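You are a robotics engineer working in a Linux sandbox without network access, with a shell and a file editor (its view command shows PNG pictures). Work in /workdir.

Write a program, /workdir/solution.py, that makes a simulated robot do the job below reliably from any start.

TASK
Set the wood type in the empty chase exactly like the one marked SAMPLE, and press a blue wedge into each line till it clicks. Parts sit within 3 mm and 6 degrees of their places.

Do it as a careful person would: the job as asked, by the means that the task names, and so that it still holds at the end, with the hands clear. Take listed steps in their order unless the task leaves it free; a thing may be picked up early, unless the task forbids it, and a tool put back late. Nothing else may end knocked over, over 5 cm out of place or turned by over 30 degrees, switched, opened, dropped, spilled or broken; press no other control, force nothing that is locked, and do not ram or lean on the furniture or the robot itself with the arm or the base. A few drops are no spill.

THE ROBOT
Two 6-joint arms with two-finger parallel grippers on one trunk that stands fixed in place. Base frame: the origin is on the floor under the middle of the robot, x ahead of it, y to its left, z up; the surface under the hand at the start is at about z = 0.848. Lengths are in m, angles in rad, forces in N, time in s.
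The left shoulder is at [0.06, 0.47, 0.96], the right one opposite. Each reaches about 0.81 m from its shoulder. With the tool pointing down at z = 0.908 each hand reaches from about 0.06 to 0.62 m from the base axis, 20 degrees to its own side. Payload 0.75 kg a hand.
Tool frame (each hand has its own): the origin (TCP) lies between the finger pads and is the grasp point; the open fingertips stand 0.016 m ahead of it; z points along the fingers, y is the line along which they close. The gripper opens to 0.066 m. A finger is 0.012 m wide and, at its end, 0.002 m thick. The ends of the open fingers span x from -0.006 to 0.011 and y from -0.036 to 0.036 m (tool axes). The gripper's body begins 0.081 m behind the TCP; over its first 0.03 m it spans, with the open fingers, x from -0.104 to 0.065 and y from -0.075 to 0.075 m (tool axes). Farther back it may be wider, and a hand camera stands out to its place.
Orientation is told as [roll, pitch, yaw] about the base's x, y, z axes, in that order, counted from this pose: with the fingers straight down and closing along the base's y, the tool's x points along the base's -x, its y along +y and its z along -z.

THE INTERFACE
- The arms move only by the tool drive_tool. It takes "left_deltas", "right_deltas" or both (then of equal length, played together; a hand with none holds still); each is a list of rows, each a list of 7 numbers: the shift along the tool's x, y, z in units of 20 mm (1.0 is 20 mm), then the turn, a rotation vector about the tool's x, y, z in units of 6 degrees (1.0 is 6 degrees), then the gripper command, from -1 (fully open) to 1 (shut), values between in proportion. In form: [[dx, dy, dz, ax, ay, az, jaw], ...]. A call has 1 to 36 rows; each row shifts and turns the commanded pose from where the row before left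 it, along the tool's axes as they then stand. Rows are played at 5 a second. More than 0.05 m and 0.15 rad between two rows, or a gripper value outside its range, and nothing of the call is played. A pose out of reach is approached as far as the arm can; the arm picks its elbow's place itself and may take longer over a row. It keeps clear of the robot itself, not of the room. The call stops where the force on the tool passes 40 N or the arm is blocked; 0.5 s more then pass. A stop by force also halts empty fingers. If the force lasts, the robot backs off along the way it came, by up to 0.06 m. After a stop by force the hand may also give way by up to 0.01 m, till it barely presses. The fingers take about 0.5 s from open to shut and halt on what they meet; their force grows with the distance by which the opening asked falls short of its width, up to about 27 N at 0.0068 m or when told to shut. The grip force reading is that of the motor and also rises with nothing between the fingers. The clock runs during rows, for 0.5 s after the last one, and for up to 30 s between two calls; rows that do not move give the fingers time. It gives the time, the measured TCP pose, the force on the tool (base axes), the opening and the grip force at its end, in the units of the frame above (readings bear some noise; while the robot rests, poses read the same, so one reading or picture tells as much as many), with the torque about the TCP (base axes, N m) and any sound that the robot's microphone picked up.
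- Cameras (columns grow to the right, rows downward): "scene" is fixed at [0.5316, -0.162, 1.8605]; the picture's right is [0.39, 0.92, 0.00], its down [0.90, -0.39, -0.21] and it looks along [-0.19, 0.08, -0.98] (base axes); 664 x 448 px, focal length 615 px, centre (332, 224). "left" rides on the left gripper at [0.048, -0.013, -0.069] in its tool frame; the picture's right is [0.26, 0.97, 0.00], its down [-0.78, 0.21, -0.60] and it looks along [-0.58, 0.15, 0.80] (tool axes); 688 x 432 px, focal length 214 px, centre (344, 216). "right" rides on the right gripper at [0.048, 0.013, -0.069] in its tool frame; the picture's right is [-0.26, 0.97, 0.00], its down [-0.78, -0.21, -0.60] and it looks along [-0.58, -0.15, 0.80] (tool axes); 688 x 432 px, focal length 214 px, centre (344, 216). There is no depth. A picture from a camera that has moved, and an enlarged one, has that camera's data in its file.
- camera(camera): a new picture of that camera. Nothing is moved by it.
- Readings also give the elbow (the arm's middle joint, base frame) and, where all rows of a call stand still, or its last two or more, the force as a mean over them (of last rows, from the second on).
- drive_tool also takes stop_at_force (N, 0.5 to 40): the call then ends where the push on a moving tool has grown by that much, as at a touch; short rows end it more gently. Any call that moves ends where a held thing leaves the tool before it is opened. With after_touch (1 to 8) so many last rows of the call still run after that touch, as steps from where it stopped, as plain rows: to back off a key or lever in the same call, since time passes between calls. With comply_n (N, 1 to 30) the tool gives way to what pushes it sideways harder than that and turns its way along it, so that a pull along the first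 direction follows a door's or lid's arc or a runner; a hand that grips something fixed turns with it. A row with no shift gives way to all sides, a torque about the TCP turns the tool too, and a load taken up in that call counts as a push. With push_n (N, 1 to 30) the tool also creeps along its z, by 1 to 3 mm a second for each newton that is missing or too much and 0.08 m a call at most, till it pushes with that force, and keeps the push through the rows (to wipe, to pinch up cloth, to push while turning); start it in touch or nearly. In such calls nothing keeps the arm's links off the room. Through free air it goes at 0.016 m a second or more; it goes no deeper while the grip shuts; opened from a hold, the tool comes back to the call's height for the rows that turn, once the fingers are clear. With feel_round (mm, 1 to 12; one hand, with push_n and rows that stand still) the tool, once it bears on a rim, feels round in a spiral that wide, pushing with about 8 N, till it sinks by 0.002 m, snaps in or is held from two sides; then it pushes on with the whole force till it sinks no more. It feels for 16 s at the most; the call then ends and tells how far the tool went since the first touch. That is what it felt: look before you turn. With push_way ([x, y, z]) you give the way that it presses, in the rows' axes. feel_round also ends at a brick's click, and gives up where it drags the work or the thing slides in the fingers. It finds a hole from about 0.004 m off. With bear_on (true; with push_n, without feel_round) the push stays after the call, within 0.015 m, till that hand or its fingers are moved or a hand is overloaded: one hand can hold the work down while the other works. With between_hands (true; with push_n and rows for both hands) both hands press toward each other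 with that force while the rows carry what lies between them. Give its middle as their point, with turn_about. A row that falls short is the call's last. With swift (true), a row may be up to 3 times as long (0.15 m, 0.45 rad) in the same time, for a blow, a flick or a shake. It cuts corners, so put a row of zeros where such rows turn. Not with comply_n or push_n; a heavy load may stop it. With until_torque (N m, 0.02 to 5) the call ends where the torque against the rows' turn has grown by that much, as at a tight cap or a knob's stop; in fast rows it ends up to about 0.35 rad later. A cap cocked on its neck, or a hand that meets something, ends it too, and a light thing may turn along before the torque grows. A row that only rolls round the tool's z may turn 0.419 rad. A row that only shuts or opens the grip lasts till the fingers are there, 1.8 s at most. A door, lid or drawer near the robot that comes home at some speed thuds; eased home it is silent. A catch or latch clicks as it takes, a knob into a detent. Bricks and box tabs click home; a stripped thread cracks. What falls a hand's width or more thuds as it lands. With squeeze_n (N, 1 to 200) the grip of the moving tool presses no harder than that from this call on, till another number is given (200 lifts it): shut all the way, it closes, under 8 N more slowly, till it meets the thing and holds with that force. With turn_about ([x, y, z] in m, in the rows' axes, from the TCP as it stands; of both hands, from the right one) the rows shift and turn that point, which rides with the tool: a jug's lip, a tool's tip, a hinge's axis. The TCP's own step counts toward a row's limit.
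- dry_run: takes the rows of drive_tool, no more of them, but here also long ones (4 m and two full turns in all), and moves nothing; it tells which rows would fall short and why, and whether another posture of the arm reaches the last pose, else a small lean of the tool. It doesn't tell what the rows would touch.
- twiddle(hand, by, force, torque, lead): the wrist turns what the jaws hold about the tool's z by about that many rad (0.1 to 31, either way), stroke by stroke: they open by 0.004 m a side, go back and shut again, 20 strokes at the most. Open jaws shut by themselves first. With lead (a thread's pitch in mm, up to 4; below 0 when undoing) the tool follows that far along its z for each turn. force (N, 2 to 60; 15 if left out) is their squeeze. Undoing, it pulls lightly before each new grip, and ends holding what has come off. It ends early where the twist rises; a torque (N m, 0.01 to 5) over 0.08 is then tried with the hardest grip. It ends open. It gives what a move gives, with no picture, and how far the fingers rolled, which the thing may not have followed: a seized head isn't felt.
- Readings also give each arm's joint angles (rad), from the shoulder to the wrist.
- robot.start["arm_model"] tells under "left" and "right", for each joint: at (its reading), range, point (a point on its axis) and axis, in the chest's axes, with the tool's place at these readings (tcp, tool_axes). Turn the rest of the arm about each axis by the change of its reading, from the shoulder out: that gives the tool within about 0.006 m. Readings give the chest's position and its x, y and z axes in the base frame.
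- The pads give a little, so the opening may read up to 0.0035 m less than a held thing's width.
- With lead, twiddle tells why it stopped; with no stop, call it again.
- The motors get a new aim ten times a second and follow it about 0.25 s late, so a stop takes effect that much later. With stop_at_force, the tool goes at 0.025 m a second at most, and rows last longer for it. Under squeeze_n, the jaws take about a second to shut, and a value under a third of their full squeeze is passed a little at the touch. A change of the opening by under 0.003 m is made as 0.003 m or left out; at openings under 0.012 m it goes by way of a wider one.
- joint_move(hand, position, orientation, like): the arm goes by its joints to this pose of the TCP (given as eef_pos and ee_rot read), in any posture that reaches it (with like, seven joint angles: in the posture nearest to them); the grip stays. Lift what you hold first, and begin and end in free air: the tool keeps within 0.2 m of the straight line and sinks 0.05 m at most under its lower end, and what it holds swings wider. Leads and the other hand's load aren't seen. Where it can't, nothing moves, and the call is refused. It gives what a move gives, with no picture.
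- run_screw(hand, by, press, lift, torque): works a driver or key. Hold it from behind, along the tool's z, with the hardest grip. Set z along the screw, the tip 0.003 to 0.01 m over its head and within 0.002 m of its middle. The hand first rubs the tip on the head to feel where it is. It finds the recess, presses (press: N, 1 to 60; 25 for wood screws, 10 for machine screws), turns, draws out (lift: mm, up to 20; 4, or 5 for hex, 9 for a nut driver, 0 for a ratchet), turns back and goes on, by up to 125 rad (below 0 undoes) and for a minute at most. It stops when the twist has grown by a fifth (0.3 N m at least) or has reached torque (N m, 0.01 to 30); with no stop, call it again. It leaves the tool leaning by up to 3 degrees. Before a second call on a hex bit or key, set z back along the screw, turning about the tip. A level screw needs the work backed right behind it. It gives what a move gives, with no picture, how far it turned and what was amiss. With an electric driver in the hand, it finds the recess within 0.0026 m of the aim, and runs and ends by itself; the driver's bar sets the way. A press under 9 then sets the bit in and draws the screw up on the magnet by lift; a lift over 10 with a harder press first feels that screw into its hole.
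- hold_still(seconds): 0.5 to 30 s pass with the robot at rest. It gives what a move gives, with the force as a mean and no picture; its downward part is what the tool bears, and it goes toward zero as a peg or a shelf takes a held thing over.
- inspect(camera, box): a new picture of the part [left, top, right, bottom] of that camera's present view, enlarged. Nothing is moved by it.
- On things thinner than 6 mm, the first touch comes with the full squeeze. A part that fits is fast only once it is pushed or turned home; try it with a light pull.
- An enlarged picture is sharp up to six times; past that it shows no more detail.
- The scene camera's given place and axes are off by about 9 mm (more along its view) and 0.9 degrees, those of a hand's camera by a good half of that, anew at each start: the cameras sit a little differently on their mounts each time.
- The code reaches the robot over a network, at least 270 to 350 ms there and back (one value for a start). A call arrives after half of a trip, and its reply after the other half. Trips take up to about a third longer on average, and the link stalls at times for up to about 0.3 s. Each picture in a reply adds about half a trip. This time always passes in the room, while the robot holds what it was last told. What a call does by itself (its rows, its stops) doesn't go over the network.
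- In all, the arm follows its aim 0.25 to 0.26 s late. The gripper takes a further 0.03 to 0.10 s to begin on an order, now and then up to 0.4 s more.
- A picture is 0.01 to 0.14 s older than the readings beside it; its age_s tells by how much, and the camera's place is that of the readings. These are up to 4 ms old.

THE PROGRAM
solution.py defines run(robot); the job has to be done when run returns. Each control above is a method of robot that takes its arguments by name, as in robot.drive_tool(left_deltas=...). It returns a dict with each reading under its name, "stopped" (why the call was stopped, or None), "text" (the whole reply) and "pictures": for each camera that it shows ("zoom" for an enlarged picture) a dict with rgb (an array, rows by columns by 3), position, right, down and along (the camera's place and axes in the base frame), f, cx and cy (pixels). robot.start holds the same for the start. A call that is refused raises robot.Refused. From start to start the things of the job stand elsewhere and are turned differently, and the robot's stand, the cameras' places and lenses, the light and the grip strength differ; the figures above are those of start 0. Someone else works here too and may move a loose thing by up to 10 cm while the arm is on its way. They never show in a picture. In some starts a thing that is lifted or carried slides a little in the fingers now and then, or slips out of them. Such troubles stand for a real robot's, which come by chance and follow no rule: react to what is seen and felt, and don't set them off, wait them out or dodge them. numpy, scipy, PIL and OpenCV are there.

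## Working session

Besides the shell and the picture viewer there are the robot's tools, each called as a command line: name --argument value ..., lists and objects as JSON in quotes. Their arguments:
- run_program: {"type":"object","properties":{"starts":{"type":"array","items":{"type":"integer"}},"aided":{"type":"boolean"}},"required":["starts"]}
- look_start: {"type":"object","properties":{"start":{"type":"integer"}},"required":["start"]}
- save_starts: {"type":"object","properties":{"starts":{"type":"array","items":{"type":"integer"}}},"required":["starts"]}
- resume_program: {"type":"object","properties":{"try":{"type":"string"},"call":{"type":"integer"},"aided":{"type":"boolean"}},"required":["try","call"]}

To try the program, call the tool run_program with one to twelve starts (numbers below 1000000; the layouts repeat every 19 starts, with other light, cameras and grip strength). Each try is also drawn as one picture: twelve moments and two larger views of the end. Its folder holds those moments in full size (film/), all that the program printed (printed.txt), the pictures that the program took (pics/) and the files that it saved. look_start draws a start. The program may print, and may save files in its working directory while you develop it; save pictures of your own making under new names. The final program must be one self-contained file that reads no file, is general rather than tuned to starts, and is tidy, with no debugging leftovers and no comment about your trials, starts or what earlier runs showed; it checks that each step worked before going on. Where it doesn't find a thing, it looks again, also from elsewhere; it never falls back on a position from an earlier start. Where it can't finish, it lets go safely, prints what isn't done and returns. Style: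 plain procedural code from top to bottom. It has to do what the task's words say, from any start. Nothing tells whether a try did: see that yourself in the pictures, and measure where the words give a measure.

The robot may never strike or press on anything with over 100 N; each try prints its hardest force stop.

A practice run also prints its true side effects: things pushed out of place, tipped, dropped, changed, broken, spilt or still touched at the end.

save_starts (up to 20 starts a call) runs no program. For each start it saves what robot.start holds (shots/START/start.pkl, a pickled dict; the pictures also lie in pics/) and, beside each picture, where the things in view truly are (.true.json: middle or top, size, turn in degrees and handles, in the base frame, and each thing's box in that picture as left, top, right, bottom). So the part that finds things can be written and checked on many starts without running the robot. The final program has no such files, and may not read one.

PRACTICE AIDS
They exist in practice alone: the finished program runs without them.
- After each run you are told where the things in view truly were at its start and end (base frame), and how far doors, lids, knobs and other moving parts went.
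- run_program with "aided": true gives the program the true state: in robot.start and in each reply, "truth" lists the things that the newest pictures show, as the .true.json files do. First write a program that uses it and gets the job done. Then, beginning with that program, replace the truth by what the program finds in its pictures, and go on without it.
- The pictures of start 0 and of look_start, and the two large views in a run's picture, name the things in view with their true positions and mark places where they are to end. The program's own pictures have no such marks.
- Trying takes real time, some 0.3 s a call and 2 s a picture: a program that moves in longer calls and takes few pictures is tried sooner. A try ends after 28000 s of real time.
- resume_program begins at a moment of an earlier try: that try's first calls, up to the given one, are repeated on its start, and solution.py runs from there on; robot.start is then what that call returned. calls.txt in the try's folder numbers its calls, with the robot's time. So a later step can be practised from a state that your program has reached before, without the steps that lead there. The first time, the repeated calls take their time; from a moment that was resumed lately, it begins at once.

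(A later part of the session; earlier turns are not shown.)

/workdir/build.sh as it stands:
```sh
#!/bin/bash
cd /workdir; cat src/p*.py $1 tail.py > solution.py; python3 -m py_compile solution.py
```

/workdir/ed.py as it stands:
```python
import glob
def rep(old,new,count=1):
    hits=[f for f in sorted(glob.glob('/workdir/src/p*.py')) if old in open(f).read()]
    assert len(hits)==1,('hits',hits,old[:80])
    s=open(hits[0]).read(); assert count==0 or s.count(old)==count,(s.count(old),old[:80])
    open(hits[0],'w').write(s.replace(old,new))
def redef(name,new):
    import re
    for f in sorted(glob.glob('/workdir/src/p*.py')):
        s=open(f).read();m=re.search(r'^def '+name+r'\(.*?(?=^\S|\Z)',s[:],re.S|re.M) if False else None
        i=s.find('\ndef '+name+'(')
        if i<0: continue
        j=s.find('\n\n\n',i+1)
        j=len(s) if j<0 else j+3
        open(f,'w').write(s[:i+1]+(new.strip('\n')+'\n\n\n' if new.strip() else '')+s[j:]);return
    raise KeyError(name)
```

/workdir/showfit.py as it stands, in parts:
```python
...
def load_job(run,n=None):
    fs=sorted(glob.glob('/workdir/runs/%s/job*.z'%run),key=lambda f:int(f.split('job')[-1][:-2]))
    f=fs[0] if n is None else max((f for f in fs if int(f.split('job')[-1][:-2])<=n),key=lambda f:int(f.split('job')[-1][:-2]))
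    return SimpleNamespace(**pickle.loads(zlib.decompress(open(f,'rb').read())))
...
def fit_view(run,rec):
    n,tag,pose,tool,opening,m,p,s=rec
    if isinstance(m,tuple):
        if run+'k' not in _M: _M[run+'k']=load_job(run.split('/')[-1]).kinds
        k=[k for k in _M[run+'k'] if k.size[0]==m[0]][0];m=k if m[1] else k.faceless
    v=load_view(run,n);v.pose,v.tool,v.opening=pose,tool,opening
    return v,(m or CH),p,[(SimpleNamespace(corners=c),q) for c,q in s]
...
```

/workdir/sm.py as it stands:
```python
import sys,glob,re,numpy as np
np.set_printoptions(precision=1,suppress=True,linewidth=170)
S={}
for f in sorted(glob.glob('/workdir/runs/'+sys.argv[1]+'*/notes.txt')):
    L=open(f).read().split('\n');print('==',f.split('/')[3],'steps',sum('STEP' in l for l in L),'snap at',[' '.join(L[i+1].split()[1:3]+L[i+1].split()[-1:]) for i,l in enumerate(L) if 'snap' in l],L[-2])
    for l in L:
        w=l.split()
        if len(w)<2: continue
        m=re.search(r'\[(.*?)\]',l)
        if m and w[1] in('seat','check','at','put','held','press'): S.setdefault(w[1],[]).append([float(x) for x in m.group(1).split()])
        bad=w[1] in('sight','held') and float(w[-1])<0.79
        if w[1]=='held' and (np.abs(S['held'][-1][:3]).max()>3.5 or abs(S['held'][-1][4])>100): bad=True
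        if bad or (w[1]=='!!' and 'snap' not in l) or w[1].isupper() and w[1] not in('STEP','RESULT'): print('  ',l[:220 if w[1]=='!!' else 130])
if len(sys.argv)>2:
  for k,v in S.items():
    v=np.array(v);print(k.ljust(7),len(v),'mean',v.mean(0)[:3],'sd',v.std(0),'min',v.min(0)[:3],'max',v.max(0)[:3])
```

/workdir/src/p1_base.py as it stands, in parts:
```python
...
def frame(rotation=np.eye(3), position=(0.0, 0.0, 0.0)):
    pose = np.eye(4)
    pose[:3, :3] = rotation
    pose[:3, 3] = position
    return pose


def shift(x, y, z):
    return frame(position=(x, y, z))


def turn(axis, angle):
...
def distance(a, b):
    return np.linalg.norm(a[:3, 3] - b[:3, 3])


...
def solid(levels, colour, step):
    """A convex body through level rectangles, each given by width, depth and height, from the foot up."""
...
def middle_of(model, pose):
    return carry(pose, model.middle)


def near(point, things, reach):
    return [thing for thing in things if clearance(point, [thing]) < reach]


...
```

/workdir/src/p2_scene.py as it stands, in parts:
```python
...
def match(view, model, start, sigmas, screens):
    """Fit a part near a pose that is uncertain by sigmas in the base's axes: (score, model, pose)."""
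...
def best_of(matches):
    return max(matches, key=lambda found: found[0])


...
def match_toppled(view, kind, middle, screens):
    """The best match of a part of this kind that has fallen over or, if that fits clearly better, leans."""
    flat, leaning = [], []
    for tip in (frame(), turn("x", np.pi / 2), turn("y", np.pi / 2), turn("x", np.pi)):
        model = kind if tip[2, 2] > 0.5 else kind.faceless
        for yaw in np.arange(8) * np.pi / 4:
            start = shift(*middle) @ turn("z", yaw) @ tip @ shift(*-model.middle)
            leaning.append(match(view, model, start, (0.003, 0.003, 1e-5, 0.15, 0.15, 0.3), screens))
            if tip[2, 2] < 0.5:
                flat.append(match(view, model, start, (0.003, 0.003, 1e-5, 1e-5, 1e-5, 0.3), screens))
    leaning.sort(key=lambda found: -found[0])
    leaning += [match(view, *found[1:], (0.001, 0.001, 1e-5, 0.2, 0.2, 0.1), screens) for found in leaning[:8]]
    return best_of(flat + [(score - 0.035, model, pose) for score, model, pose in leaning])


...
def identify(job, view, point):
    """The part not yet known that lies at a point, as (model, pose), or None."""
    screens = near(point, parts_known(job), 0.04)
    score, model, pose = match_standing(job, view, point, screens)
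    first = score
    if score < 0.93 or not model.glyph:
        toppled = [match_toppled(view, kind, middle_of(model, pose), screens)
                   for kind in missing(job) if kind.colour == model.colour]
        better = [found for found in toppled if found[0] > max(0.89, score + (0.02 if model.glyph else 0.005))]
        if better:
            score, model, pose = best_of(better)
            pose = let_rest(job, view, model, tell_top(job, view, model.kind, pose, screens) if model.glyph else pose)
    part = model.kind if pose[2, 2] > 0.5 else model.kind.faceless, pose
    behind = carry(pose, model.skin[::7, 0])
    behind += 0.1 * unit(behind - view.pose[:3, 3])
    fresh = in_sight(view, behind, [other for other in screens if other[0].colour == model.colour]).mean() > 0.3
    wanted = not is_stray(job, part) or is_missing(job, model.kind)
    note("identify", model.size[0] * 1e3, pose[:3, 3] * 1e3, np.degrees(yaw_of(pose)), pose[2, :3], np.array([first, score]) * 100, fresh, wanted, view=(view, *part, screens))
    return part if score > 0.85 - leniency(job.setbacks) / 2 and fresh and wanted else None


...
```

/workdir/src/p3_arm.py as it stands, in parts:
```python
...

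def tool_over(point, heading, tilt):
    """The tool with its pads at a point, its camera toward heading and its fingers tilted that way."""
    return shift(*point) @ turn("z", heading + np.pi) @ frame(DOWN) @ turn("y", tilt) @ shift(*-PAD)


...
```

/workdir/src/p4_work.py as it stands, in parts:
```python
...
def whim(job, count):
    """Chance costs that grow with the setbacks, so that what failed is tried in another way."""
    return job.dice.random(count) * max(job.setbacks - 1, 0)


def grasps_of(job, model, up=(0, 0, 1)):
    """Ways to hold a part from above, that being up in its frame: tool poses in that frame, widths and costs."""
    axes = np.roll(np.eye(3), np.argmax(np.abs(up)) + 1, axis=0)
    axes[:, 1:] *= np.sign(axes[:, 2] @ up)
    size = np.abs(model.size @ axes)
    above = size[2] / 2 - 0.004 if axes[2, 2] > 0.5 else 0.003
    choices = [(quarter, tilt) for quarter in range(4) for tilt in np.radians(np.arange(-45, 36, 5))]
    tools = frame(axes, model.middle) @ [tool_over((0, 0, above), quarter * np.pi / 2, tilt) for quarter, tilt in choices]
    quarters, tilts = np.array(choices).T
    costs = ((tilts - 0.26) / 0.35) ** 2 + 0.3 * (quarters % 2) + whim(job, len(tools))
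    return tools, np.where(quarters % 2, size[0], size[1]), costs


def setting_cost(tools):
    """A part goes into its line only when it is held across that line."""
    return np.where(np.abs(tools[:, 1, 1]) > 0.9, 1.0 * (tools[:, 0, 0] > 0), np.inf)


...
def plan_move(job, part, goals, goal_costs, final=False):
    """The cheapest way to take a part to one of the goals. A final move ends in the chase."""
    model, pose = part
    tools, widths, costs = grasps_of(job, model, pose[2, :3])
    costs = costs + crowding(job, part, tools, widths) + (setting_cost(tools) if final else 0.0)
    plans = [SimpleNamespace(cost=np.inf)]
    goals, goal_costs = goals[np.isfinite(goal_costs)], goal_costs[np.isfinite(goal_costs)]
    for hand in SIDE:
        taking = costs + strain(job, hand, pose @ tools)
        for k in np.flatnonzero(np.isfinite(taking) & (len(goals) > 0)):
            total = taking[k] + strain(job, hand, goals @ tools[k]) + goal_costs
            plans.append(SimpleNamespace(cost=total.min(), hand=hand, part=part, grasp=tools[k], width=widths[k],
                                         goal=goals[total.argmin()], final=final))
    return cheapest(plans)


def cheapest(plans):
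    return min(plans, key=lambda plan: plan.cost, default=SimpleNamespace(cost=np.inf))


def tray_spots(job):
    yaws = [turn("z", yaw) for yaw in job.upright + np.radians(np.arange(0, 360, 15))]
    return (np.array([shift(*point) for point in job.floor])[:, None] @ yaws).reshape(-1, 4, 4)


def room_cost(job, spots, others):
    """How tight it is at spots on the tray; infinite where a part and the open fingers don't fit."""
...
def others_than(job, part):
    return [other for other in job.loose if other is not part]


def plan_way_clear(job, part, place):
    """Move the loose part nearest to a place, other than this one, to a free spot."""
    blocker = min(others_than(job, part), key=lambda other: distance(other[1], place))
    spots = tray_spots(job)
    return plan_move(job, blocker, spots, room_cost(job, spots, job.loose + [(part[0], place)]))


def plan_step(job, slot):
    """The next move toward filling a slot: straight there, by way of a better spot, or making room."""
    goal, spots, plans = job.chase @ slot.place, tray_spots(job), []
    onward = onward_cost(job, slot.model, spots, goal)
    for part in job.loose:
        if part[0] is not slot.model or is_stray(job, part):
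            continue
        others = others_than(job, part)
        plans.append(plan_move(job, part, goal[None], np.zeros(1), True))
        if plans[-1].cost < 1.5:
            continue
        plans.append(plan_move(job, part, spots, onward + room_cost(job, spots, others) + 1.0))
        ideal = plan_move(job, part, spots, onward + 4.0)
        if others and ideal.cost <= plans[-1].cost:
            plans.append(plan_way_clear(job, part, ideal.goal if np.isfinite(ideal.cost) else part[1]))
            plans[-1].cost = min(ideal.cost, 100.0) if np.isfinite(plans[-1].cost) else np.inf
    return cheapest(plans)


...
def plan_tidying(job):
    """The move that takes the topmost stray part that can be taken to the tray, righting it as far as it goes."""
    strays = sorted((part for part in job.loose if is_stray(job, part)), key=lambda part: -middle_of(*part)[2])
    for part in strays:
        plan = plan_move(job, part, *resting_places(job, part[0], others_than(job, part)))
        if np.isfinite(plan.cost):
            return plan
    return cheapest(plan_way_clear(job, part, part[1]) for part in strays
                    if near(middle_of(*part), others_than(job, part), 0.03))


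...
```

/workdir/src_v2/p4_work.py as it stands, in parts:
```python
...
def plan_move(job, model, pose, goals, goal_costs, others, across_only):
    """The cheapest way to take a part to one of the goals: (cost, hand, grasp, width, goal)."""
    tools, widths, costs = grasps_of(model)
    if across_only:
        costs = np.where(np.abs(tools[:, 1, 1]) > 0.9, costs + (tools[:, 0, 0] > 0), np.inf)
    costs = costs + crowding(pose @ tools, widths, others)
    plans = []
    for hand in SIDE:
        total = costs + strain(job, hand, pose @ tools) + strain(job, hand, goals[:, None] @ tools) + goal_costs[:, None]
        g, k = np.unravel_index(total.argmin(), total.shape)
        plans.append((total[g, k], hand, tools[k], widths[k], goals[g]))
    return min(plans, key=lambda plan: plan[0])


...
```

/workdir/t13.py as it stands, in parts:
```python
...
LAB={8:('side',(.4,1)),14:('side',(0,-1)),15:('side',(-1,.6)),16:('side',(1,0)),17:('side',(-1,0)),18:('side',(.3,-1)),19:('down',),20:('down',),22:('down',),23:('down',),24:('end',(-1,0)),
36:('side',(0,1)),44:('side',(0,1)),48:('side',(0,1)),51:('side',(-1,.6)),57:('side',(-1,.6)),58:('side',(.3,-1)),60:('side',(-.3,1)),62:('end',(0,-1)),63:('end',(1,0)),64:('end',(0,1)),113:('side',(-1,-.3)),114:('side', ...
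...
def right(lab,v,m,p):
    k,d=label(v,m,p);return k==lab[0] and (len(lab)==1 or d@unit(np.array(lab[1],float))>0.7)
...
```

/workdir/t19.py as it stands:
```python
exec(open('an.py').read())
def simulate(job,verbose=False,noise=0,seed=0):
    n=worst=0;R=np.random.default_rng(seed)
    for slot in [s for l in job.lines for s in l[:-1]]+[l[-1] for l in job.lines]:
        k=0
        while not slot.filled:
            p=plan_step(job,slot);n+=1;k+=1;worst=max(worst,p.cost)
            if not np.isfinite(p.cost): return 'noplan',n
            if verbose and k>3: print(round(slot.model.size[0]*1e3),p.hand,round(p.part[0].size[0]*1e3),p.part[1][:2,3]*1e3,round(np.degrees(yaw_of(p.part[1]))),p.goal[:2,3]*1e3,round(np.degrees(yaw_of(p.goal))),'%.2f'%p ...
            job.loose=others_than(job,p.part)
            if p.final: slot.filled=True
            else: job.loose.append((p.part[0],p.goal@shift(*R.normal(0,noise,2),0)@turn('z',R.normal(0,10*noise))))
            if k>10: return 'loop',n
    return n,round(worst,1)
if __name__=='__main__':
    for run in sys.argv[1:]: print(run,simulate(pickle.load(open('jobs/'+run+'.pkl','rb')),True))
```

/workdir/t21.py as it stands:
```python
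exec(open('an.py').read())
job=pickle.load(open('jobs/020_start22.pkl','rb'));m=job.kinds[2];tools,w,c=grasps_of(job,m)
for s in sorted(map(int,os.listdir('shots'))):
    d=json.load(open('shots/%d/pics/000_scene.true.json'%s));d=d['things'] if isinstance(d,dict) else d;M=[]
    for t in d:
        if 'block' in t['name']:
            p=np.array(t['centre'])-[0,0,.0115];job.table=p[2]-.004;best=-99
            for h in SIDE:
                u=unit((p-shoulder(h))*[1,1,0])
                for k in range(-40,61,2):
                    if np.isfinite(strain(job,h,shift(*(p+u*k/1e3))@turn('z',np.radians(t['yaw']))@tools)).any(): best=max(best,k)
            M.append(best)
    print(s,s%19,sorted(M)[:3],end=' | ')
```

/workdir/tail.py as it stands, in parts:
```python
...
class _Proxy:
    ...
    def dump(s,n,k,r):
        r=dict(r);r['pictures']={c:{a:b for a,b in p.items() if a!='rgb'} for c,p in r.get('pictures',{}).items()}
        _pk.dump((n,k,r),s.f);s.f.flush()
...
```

```bash
cd /workdir && cat > e5.py <<'E'
from ed import *
redef('grasps_of','''
def grasps_of(job, model, up=(0, 0, 1)):
    """Ways to hold a part from above, that being up in its frame: tool poses in that frame, widths and costs.

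    The skew ones reach farther; the part squares itself up as the fingers shut.
    """
    axes = np.roll(np.eye(3), np.argmax(np.abs(up)) + 1, axis=0)
    axes[:, 1:] *= np.sign(axes[:, 2] @ up)
    size = np.abs(model.size @ axes)
    above = size[2] / 2 - 0.004 if axes[2, 2] > 0.5 else 0.003
    choices = [(quarter, tilt, 0.0) for quarter in range(4) for tilt in np.radians(np.arange(-45, 36, 5))]
    choices += [(quarter, tilt, skew) for quarter in range(4) for tilt in (-0.6, 0.5) for skew in (-0.25, 0.25)]
    tools = [tool_over((0, 0, above - 0.008 * abs(skew)), quarter * np.pi / 2, tilt, skew) for quarter, tilt, skew in choices]
    quarters, tilts, skews = np.array(choices).T
    costs = ((tilts - 0.26) / 0.35) ** 2 + 0.3 * (quarters % 2) + 14 * np.abs(skews) + whim(job, len(tools))
    return frame(axes, model.middle) @ tools, np.where(quarters % 2, size[0], size[1]), costs
''')
rep('''def tool_over(point, heading, tilt):''','''def tool_over(point, heading, tilt, skew=0.0):''')
rep('''@ turn("y", tilt) @ shift(*-PAD)''','''@ turn("y", tilt) @ turn("x", skew) @ shift(*-PAD)''')
rep('np.abs(tools[:, 1, 1]) > 0.9,','np.abs(tools[:, 1, 1]) > 0.99,')
rep('''        if others and ideal.cost <= plans[-1].cost:
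            plans.append(plan_way_clear(job, part, ideal.goal if np.isfinite(ideal.cost) else part[1]))
''','''        if ideal.cost <= plans[-1].cost:
            plans.append(plan_way_clear(job, part, ideal.goal if np.isfinite(ideal.cost) else part[1]))
''')
redef('plan_way_clear','''
def plan_way_clear(job, part, place=None):
    """Move the nearest other part to a free spot: away from a place meant for this part, or else from its side."""
    others, spots = others_than(job, part), tray_spots(job)
    if place is None:
        place, others = part[1], near(middle_of(*part), others, 0.03)
    blockers = sorted(others, key=lambda other: distance(other[1], place))[:1]
    return cheapest(plan_move(job, other, spots, room_cost(job, spots, job.loose + [(part[0], place)])) for other in blockers)
''')
rep('ideal.goal if np.isfinite(ideal.cost) else part[1]))','ideal.goal))')
rep('''    return cheapest(plan_way_clear(job, part, part[1]) for part in strays
                    if near(middle_of(*part), others_than(job, part), 0.03))''','''    return cheapest(plan_way_clear(job, part) for part in strays)''')
rep('''    plans = [SimpleNamespace(cost=np.inf)]
''','''    plans = []
''')
redef('cheapest','''
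def cheapest(plans):
    return min([SimpleNamespace(cost=np.inf, goal=None), *plans], key=lambda plan: plan.cost)
''')
E
python3 e5.py; export OMP_NUM_THREADS=1; python3 t21.py; python3 t19.py 020_start22 020_start35;  cat > t22.py <<'E'
exec(open('t13.py').read().split("if __name__=='__main__':\n  out")[0])
out=[];ims=[]
items=[(k,late[k],l) for k,l in sorted(LAB.items())]+[(-1-i,x,('up',)) for i,x in enumerate(first)]+[(k,late[k],('lean',)) for k in (4,21,35)]
for key,(run,r,_),lab in items[int(sys.argv[1])::2]:
    v,m,p,s=fit_view(run,r);m=solid(WEDGE,BLUE,0.0015);mid=middle_of(m,p)
    job=load_job(run.split('/')[-1]);ray=mid-v.pose[:3,3];mid=mid+ray*(job.table+0.015-mid[2])/ray[2]
    pose=shift(*mid)@turn('z',job.upright)@shift(*-m.middle)
    for quarters, slack, swing in ((1, 0.004, 0.8), (4, 0.001, 0.08)):
        sc,_,pose=best_of(match(v,m,pose@turn('z',q*np.pi/2),(slack,slack,1e-5,1e-5,1e-5,swing),s) for q in range(quarters))
    sc2,_,q=match_toppled(v,m,middle_of(m,pose),s)
    out.append((key,lab[0],round(sc*100,1),round(sc2*100,1),q[2,:3].round(2).tolist(),bool(right(lab,v,m,q))))
pickle.dump(out,open('t22_%s.pkl'%sys.argv[1],'wb'))
E
python3 t22.py 0 & python3 t22.py 1; wait; cat > t23.py <<'E'
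import pickle
D=sum((pickle.load(open('t22_%d.pkl'%k,'rb')) for k in (0,1)),[])
for d in sorted((d for d in D if d[1]=='up'),key=lambda d:d[2]-d[3])[:8]: print(*d)
for d in sorted((d for d in D if d[1]!='up'),key=lambda d:d[3]-d[2]): print(*d)
E
python3 t23.py
```

```text
0 0 [60, 60, 60] | 1 1 [60, 60, 60] | 2 2 [60, 60, 60] | 3 3 [32, 60, 60] | 4 4 [60, 60, 60] | 5 5 [60, 60, 60] | 6 6 [60, 60, 60] | 7 7 [60, 60, 60] | 8 8 [60, 60, 60] | 9 9 [60, 60, 60] | 10 10 [60, 60, 60] | 11 11 [54, 60, 60] | 12 12 [60, 60, 60] | 13 13 [60, 60, 60] | 14 14 [60, 60, 60] | 15 15 [60, 60, 60] | 16 16 [38, 60, 60] | 17 17 [60, 60, 60] | 18 18 [60, 60, 60] | 020_start22 (33, np.float64(6.9))
020_start35 (35, np.float64(5.8))
-32 up 94.4 96.5 [-0.1, 0.01, 1.0] True
-19 up 98.2 97.8 [-0.02, -0.02, 1.0] True
-41 up 97.3 96.7 [-0.05, -0.06, 1.0] True
-6 up 96.9 95.8 [-0.0, -0.0, -1.0] False
29 up 98.5 97.3 [-0.0, 0.02, 1.0] True
3 up 97.1 95.8 [-0.0, -0.0, -1.0] False
-4 up 97.2 95.8 [-0.0, -0.0, -1.0] False
9 up 99.5 98.0 [0.09, -0.01, 1.0] True
21 lean 95.1 96.5 [-1.0, 0.0, -0.0] False
22 down 96.3 100.2 [-0.0, 0.0, -1.0] True
20 down 96.0 101.0 [0.0, -0.0, -1.0] True
19 down 94.7 101.4 [-0.0, -0.0, -1.0] True
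23 down 93.9 101.0 [0.0, -0.0, -1.0] True
115 down 90.6 99.0 [0.0, 0.0, -1.0] True
36 side 88.2 97.0 [-1.0, -0.0, 0.0] True
44 side 87.5 97.9 [-1.0, 0.0, -0.0] True
51 side 89.1 100.0 [-1.0, -0.0, 0.0] True
8 side 89.0 100.1 [-1.0, 0.0, 0.0] True
57 side 88.8 99.9 [-1.0, -0.0, -0.0] True
14 side 90.1 101.3 [-1.0, -0.0, 0.0] True
18 side 90.5 102.4 [-1.0, 0.0, -0.0] True
16 side 89.4 101.4 [-1.0, -0.0, -0.0] True
48 side 87.0 99.0 [-1.0, -0.0, -0.0] True
4 lean 84.3 96.5 [-0.53, 0.04, 0.85] False
17 side 89.4 102.2 [-1.0, 0.0, -0.0] True
113 side 86.5 99.6 [-1.0, 0.0, 0.0] True
35 lean 80.9 95.3 [-0.91, 0.07, 0.41] False
15 side 87.7 102.2 [-1.0, 0.0, -0.0] True
60 side 86.3 101.1 [-1.0, -0.0, -0.0] True
116 end 80.0 100.8 [-0.0, 1.0, -0.0] True
64 end 78.7 100.4 [-0.0, 1.0, 0.0] True
63 end 79.1 101.1 [0.0, 1.0, 0.0] True
114 side 77.5 99.9 [-1.0, 0.0, -0.0] True
62 end 77.8 100.3 [0.0, 1.0, 0.0] True
58 side 75.6 100.2 [-1.0, 0.0, -0.0] True
24 end 75.4 102.1 [0.0, 1.0, -0.0] True
```

```bash
cd /workdir && cat > e6.py <<'E'
from ed import *
rep('(score - 0.035, model, pose) for','(score - (0.07 if pose[2, 2] > 0.95 else 0.035), model, pose) for')
rep('score + (0.02 if model.glyph else 0.005))','score + (0.02 if model.glyph else 0.01))')
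E
python3 e6.py; ./build.sh; python3 -m pyflakes solution.py 2>/dev/null | head; cat t10.py | head -30
```

```text
exec(open('/workdir/an.py').read())
np.set_printoptions(precision=1,suppress=True,linewidth=170)
def flips(model,pose): return [pose @ shift(*model.middle) @ half @ shift(*-model.middle) for half in (frame(), turn("z", np.pi), turn("x", np.pi), turn("y", np.pi))]
for run in sorted(glob.glob('/workdir/runs/01[5-9]*')):
    R=[r for r in stream(run+'/fits.pkl')]
    I=[r for r in R if r[1]=='identify']
    for k,r in enumerate(I):
        if abs(r[6][2,2])<0.3 and isinstance(r[5],tuple):
            nxt=[x for x in I[k+1:] if x[5][0]==r[5][0]]
            try: v,m,p,s=fit_view(run,r)
            except Exception as e: continue
            out=nxt[0][6][2,2] if nxt else 0
            a=np.array([likeness(v,m.kind,f,s) for f in flips(m,p)]);b=np.array([likeness(v,m,f,s) for f in flips(m,p)])
            print(run[-11:],r[0],'%.0f'%(m.size[0]*1e3),'outcome %.0f'%out,a*100,b*100,'%.1f %.1f'%(100*(a[:2].max()-a[2:].max()),100*(b[:2].max()-b[2:].max())))
```

run_program --starts '[23,28,25,18,22,35]'

```text
start 23: the program ran to its end; ended at 1127 s after 696 calls; force stops 0; side effects: none; picture: runs/023_start23/film.png
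truly, at the start (base frame, m): empty type chase middle [0.391, -0.113, 0.852], turned -90.0 degrees; letter c block middle [0.494, 0.151, 0.86], turned -92.0 degrees; letter r block middle [0.382, 0.155, 0.86], turned -92.0 degrees; letter a block middle [0.497, 0.259, 0.86], turned -92.0 degrees; letter f block middle [0.438, 0.153, 0.86], turned -92.0 degrees; letter t block middle [0.385, 0.263, 0.86], turned -92.0 degrees; diamond ornament block middle [0.436, 0.099, 0.86], turned -92.0 degrees; letter f block middle [0.324, 0.103, 0.86], turned -92.0 degrees; letter a block middle [0.496, 0.205, 0.86], turned -92.0 degrees; letter i block middle [0.378, 0.047, 0.86], turned -92.0 degrees; letter r block middle [0.441, 0.261, 0.86], turned -92.0 degrees; diamond ornament block middle [0.384, 0.209, 0.86], turned -92.0 degrees; letter t block middle [0.434, 0.045, 0.86], turned -92.0 degrees; letter o block middle [0.49, 0.043, 0.86], turned -92.0 degrees; letter d block middle [0.322, 0.049, 0.86], turned -92.0 degrees; letter a block middle [0.328, 0.211, 0.86], turned -92.0 degrees
truly, at the end (base frame, m): empty type chase middle [0.394, -0.118, 0.852], turned -91.0 degrees; letter c block middle [0.445, -0.181, 0.861], turned -91.0 degrees; letter r block middle [0.445, -0.153, 0.861], turned -91.0 degrees; letter a block middle [0.393, -0.136, 0.861], turned -91.0 degrees; letter f block middle [0.393, -0.163, 0.861], turned -91.0 degrees; letter t block middle [0.34, -0.181, 0.861], turned -91.0 degrees; diamond ornament block middle [0.395, -0.069, 0.861], turned -91.0 degrees; letter f block middle [0.446, -0.096, 0.861], turned -91.0 degrees; letter a block middle [0.342, -0.099, 0.861], turned -91.0 degrees; letter i block middle [0.394, -0.114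, 0.861], turned -91.0 degrees; letter r block middle [0.394, -0.093, 0.861], turned -91.0 degrees; diamond ornament block middle [0.392, -0.184, 0.861], turned -91.0 degrees; letter t block middle [0.447, -0.073, 0.861], turned -91.0 degrees; letter o block middle [0.341, -0.155, 0.861], turned -91.0 degrees; letter d block middle [0.341, -0.128, 0.861], turned -91.0 degrees; letter a block middle [0.446, -0.123, 0.861], turned -91.0 degrees
Line 1 is set and locked.
Line 2 is set and locked.
Line 3 is set and locked.

start 28: the program ran to its end; ended at 1662 s after 921 calls; force stops 0; side effects: none; picture: runs/023_start28/film.png
truly, at the start (base frame, m): empty type chase middle [0.455, -0.119, 0.849], turned -103.0 degrees; letter c block middle [0.554, 0.174, 0.856], turned -93.0 degrees; letter r block middle [0.442, 0.18, 0.856], turned -93.0 degrees; letter a block middle [0.559, 0.282, 0.856], turned -93.0 degrees; letter f block middle [0.498, 0.177, 0.856], turned -93.0 degrees; letter t block middle [0.447, 0.288, 0.856], turned -93.0 degrees; diamond ornament block middle [0.495, 0.123, 0.856], turned -93.0 degrees; letter f block middle [0.383, 0.129, 0.856], turned -93.0 degrees; letter a block middle [0.556, 0.228, 0.856], turned -93.0 degrees; letter i block middle [0.436, 0.072, 0.856], turned -93.0 degrees; letter r block middle [0.503, 0.285, 0.856], turned -93.0 degrees; diamond ornament block middle [0.444, 0.234, 0.856], turned -93.0 degrees; letter t block middle [0.492, 0.069, 0.856], turned -93.0 degrees; letter o block middle [0.548, 0.066, 0.856], turned -93.0 degrees; letter d block middle [0.38, 0.075, 0.856], turned -93.0 degrees; letter a block middle [0.389, 0.237, 0.856], turned -93.0 degrees
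truly, at the end (base frame, m): empty type chase middle [0.453, -0.119, 0.849], turned -103.0 degrees; letter c block middle [0.49, -0.192, 0.857], turned -103.0 degrees; letter r block middle [0.497, -0.164, 0.857], turned -103.0 degrees; letter a block middle [0.449, -0.137, 0.857], turned -103.0 degrees; letter f block middle [0.443, -0.163, 0.857], turned -103.0 degrees; letter t block middle [0.515, -0.086, 0.857], turned -103.0 degrees; diamond ornament block middle [0.465, -0.072, 0.857], turned -103.0 degrees; letter f block middle [0.509, -0.109, 0.857], turned -103.0 degrees; letter a block middle [0.407, -0.09, 0.857], turned -103.0 degrees; letter i block middle [0.454, -0.116, 0.857], turned -103.0 degrees; letter r block middle [0.459, -0.095, 0.857], turned -103.0 degrees; diamond ornament block middle [0.438, -0.184, 0.857], turned -103.0 degrees; letter t block middle [0.388, -0.17, 0.857], turned -103.0 degrees; letter o block middle [0.394, -0.144, 0.857], turned -103.0 degrees; letter d block middle [0.401, -0.118, 0.857], turned -103.0 degrees; letter a block middle [0.503, -0.135, 0.857], turned -103.0 degrees
Setback: a thing is not where it was last seen
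Line 1 is set and locked.
Line 2 is set and locked.
Line 3 is set and locked.

start 25: the program ran to its end; ended at 1143 s after 679 calls; force stops 0; side effects: none; picture: runs/023_start25/film.png
truly, at the start (base frame, m): empty type chase middle [0.355, -0.112, 0.862], turned -95.0 degrees; letter c block middle [0.472, 0.171, 0.87], turned -91.0 degrees; letter r block middle [0.36, 0.172, 0.87], turned -91.0 degrees; letter a block middle [0.473, 0.279, 0.87], turned -91.0 degrees; letter f block middle [0.416, 0.172, 0.87], turned -91.0 degrees; letter t block middle [0.361, 0.28, 0.87], turned -91.0 degrees; diamond ornament block middle [0.416, 0.118, 0.87], turned -91.0 degrees; letter f block middle [0.304, 0.119, 0.87], turned -91.0 degrees; letter a block middle [0.473, 0.225, 0.87], turned -91.0 degrees; letter i block middle [0.359, 0.064, 0.87], turned -91.0 degrees; letter r block middle [0.417, 0.28, 0.87], turned -91.0 degrees; diamond ornament block middle [0.361, 0.226, 0.87], turned -91.0 degrees; letter t block middle [0.415, 0.064, 0.87], turned -91.0 degrees; letter o block middle [0.471, 0.063, 0.87], turned -91.0 degrees; letter d block middle [0.303, 0.065, 0.87], turned -91.0 degrees; letter a block middle [0.305, 0.227, 0.87], turned -91.0 degrees
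truly, at the end (base frame, m): empty type chase middle [0.354, -0.113, 0.862], turned -95.0 degrees; letter c block middle [0.401, -0.179, 0.871], turned -95.0 degrees; letter r block middle [0.357, -0.087, 0.871], turned -95.0 degrees; letter a block middle [0.353, -0.131, 0.871], turned -95.0 degrees; letter f block middle [0.35, -0.158, 0.871], turned -95.0 degrees; letter t block middle [0.297, -0.172, 0.871], turned -95.0 degrees; diamond ornament block middle [0.359, -0.063, 0.871], turned -95.0 degrees; letter f block middle [0.408, -0.094, 0.871], turned -95.0 degrees; letter a block middle [0.305, -0.091, 0.871], turned -95.0 degrees; letter i block middle [0.355, -0.109, 0.871], turned -95.0 degrees; letter r block middle [0.403, -0.151, 0.871], turned -95.0 degrees; diamond ornament block middle [0.349, -0.179, 0.871], turned -95.0 degrees; letter t block middle [0.41, -0.071, 0.871], turned -95.0 degrees; letter o block middle [0.299, -0.146, 0.871], turned -95.0 degrees; letter d block middle [0.302, -0.119, 0.871], turned -95.0 degrees; letter a block middle [0.406, -0.121, 0.871], turned -95.0 degrees
Line 1 is set and locked.
Line 2 is set and locked.
Line 3 is set and locked.

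start 18: the program ran to its end; ended at 1243 s after 732 calls; force stops 0; side effects: none; picture: runs/023_start18/film.png
truly, at the start (base frame, m): empty type chase middle [0.469, -0.221, 0.859], turned -98.0 degrees; letter c block middle [0.529, 0.067, 0.866], turned -91.0 degrees; letter r block middle [0.417, 0.068, 0.866], turned -91.0 degrees; letter a block middle [0.53, 0.175, 0.866], turned -91.0 degrees; letter f block middle [0.473, 0.067, 0.866], turned -91.0 degrees; letter t block middle [0.418, 0.176, 0.866], turned -91.0 degrees; diamond ornament block middle [0.473, 0.013, 0.866], turned -91.0 degrees; letter f block middle [0.361, 0.014, 0.866], turned -91.0 degrees; letter a block middle [0.53, 0.121, 0.866], turned -91.0 degrees; letter i block middle [0.416, -0.04, 0.866], turned -91.0 degrees; letter r block middle [0.474, 0.175, 0.866], turned -91.0 degrees; diamond ornament block middle [0.418, 0.122, 0.866], turned -91.0 degrees; letter t block middle [0.472, -0.041, 0.866], turned -91.0 degrees; letter o block middle [0.528, -0.041, 0.866], turned -91.0 degrees; letter d block middle [0.36, -0.04, 0.866], turned -91.0 degrees; letter a block middle [0.362, 0.122, 0.866], turned -91.0 degrees
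truly, at the end (base frame, m): empty type chase middle [0.468, -0.221, 0.859], turned -98.0 degrees; letter c block middle [0.51, -0.29, 0.867], turned -98.0 degrees; letter r block middle [0.515, -0.262, 0.867], turned -98.0 degrees; letter a block middle [0.465, -0.239, 0.867], turned -98.0 degrees; letter f block middle [0.461, -0.265, 0.867], turned -98.0 degrees; letter t block middle [0.408, -0.276, 0.867], turned -98.0 degrees; diamond ornament block middle [0.458, -0.286, 0.867], turned -98.0 degrees; letter f block middle [0.523, -0.206, 0.867], turned -99.0 degrees; letter a block middle [0.419, -0.196, 0.867], turned -98.0 degrees; letter i block middle [0.469, -0.217, 0.867], turned -98.0 degrees; letter r block middle [0.472, -0.196, 0.867], turned -98.0 degrees; diamond ornament block middle [0.475, -0.173, 0.867], turned -98.0 degrees; letter t block middle [0.526, -0.182, 0.867], turned -98.0 degrees; letter o block middle [0.411, -0.251, 0.867], turned -98.0 degrees; letter d block middle [0.415, -0.224, 0.867], turned -98.0 degrees; letter a block middle [0.519, -0.232, 0.867], turned -98.0 degrees
Setback: a thing is not where it was last seen
Line 1 is set and locked.
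Line 2 is set and locked.
Line 3 is set and locked.

start 22: the program ran to its end; ended at 1620 s after 876 calls; force stops 0; side effects: none; picture: runs/023_start22/film.png
truly, at the start (base frame, m): empty type chase middle [0.421, -0.158, 0.853], turned -84.0 degrees; letter c block middle [0.585, 0.127, 0.861], turned -97.0 degrees; letter r block middle [0.474, 0.14, 0.861], turned -97.0 degrees; letter a block middle [0.598, 0.234, 0.861], turned -97.0 degrees; letter f block middle [0.53, 0.134, 0.861], turned -97.0 degrees; letter t block middle [0.487, 0.248, 0.861], turned -97.0 degrees; diamond ornament block middle [0.523, 0.08, 0.861], turned -97.0 degrees; letter f block middle [0.412, 0.093, 0.861], turned -97.0 degrees; letter a block middle [0.592, 0.181, 0.861], turned -97.0 degrees; letter i block middle [0.461, 0.033, 0.861], turned -97.0 degrees; letter r block middle [0.542, 0.241, 0.861], turned -97.0 degrees; diamond ornament block middle [0.48, 0.194, 0.861], turned -97.0 degrees; letter t block middle [0.517, 0.026, 0.861], turned -97.0 degrees; letter o block middle [0.572, 0.02, 0.861], turned -97.0 degrees; letter d block middle [0.406, 0.04, 0.861], turned -97.0 degrees; letter a block middle [0.425, 0.201, 0.861], turned -97.0 degrees
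truly, at the end (base frame, m): empty type chase middle [0.421, -0.158, 0.853], turned -84.0 degrees; letter c block middle [0.479, -0.214, 0.862], turned -84.0 degrees; letter r block middle [0.418, -0.133, 0.862], turned -84.0 degrees; letter a block middle [0.367, -0.146, 0.862], turned -84.0 degrees; letter f block middle [0.426, -0.203, 0.862], turned -84.0 degrees; letter t block middle [0.467, -0.106, 0.862], turned -84.0 degrees; diamond ornament block middle [0.416, -0.109, 0.862], turned -84.0 degrees; letter f block middle [0.47, -0.13, 0.862], turned -84.0 degrees; letter a block middle [0.423, -0.176, 0.862], turned -84.0 degrees; letter i block middle [0.421, -0.154, 0.862], turned -84.0 degrees; letter r block middle [0.476, -0.186, 0.862], turned -84.0 degrees; diamond ornament block middle [0.428, -0.224, 0.862], turned -84.0 degrees; letter t block middle [0.376, -0.227, 0.862], turned -84.0 degrees; letter o block middle [0.373, -0.201, 0.862], turned -84.0 degrees; letter d block middle [0.371, -0.174, 0.862], turned -84.0 degrees; letter a block middle [0.473, -0.156, 0.862], turned -84.0 degrees
Line 1 is set and locked.
Line 2 is set and locked.
Line 3 is set and locked.

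start 35: the program ran to its end; ended at 1379 s after 833 calls; force stops 0; side effects: none; picture: runs/023_start35/film.png
truly, at the start (base frame, m): empty type chase middle [0.46, -0.143, 0.858], turned -87.0 degrees; letter c block middle [0.56, 0.137, 0.866], turned -87.0 degrees; letter r block middle [0.448, 0.13, 0.866], turned -87.0 degrees; letter a block middle [0.554, 0.245, 0.866], turned -87.0 degrees; letter f block middle [0.504, 0.134, 0.866], turned -87.0 degrees; letter t block middle [0.442, 0.238, 0.866], turned -87.0 degrees; diamond ornament block middle [0.507, 0.08, 0.866], turned -87.0 degrees; letter f block middle [0.396, 0.073, 0.866], turned -87.0 degrees; letter a block middle [0.557, 0.191, 0.866], turned -87.0 degrees; letter i block middle [0.455, 0.022, 0.866], turned -87.0 degrees; letter r block middle [0.498, 0.241, 0.866], turned -87.0 degrees; diamond ornament block middle [0.445, 0.184, 0.866], turned -87.0 degrees; letter t block middle [0.511, 0.026, 0.866], turned -87.0 degrees; letter o block middle [0.566, 0.029, 0.866], turned -87.0 degrees; letter d block middle [0.399, 0.019, 0.866], turned -87.0 degrees; letter a block middle [0.389, 0.181, 0.866], turned -87.0 degrees
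truly, at the end (base frame, m): empty type chase middle [0.458, -0.144, 0.858], turned -87.0 degrees; letter c block middle [0.513, -0.204, 0.867], turned -87.0 degrees; letter r block middle [0.512, -0.176, 0.867], turned -87.0 degrees; letter a block middle [0.459, -0.162, 0.867], turned -87.0 degrees; letter f block middle [0.46, -0.189, 0.867], turned -87.0 degrees; letter t block middle [0.508, -0.095, 0.867], turned -87.0 degrees; diamond ornament block middle [0.456, -0.095, 0.867], turned -87.0 degrees; letter f block middle [0.509, -0.119, 0.867], turned -87.0 degrees; letter a block middle [0.405, -0.129, 0.867], turned -87.0 degrees; letter i block middle [0.458, -0.14, 0.867], turned -87.0 degrees; letter r block middle [0.457, -0.119, 0.867], turned -87.0 degrees; diamond ornament block middle [0.461, -0.21, 0.867], turned -87.0 degrees; letter t block middle [0.409, -0.21, 0.867], turned -87.0 degrees; letter o block middle [0.408, -0.184, 0.867], turned -87.0 degrees; letter d block middle [0.406, -0.157, 0.867], turned -87.0 degrees; letter a block middle [0.51, -0.146, 0.867], turned -87.0 degrees
Line 1 is set and locked.
Line 2 is set and locked.
Line 3 is set and locked.
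```

```bash
cd /workdir && python3 sm.py 023 1 | cut -c1-190
```

```text
== 023_start18 steps 29 snap at ['press 6 12.80)', 'press 2 9.10)', 'press 0 10.40)'] #732 cpu 90.90
   #251 sight right 23.34 blur 2.18 [0.0 0.0 0.0 0.0 0.0 0.0] 0.25
   #251 SETBACK a thing is not where it was last seen
   #731 DONE
== 023_start22 steps 36 snap at ['press 4 15.60)', 'press 4 8.80)', 'press 4 16.80)'] #876 cpu 115.82
   #484 held left 18.79 [0.0 0.0 0.0 0.0 0.0 0.0] 0.00
   #486 held left 18.79 [-0.0 -0.0 0.0 -0.0 -0.0 0.0] 0.00
   #828 held left 16.00 [-0.0 0.0 0.0 -0.0 -0.0 0.0] 0.00
   #830 held left 16.00 [-0.0 0.0 -0.0 0.0 -0.0 -0.0] 0.00
   #875 DONE
== 023_start23 steps 27 snap at ['press 4 15.00)', 'press 4 12.20)', 'press 6 12.10)'] #696 cpu 81.92
   #632 AGAIN
   #695 DONE
== 023_start25 steps 26 snap at ['press 2 12.30)', 'press 10 17.40)', 'press 6 12.80)'] #679 cpu 80.73
   #118 held left 29.31 [1.2 -0.1 -3.9 1.3 39.8 6.5] 0.98
   #370 held right 13.66 [-5.8 -0.2 7.9 -0.4 66.3 -0.2] 0.95
   #574 held right 16.00 [-0.8 -0.0 0.9 0.1 100.3 0.1] 1.00
   #678 DONE
== 023_start28 steps 38 snap at ['press 6 18.40)', 'press 4 9.30)', 'press 4 10.60)'] #921 cpu 110.69
   #822 sight right 16.00 blur 2.18 [0.0 0.0 0.0 0.0 0.0 0.0] 0.28
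   #822 SETBACK a thing is not where it was last seen
   #920 DONE
== 023_start35 steps 34 snap at ['press 0 11.60)', 'press 4 12.10)', 'press 8 19.10)'] #833 cpu 100.45
   #832 DONE
at      188 mean [ 0.3 -0.  -0.3] sd [0.8 0.7 0.9 3.1 2.7 2.7] min [-2.2 -1.8 -2.6] max [2.7 1.8 2.4]
held    376 mean [-0.4 -0.   0.3] sd [ 0.8  0.3  1.   1.2 21.   2.7] min [-5.8 -0.7 -3.9] max [1.4 0.6 7.9]
put     206 mean [0.3 0.8 0.4] sd [0.7 0.9 2.  3.4 3.4 3. ] min [-1.5 -1.5 -4.6] max [2.1 3.3 4.6]
seat    236 mean [2.9 0.3 1.1] sd [4.  0.5 1.4 3.2 4.1 3.2] min [-2.3 -2.4 -3.1] max [10.1  2.1  7.8]
check   1804 mean [0.2 0.  0. ] sd [0.6 0.4 0.  0.  0.  0. ] min [-2.5 -0.8  0. ] max [1.9 0.8 0. ]
press   57 mean [0.4 0.  0.5] sd [0.6 0.8 0.7] min [-0.9 -1.9 -0.8] max [1.8 1.8 2.1]
```

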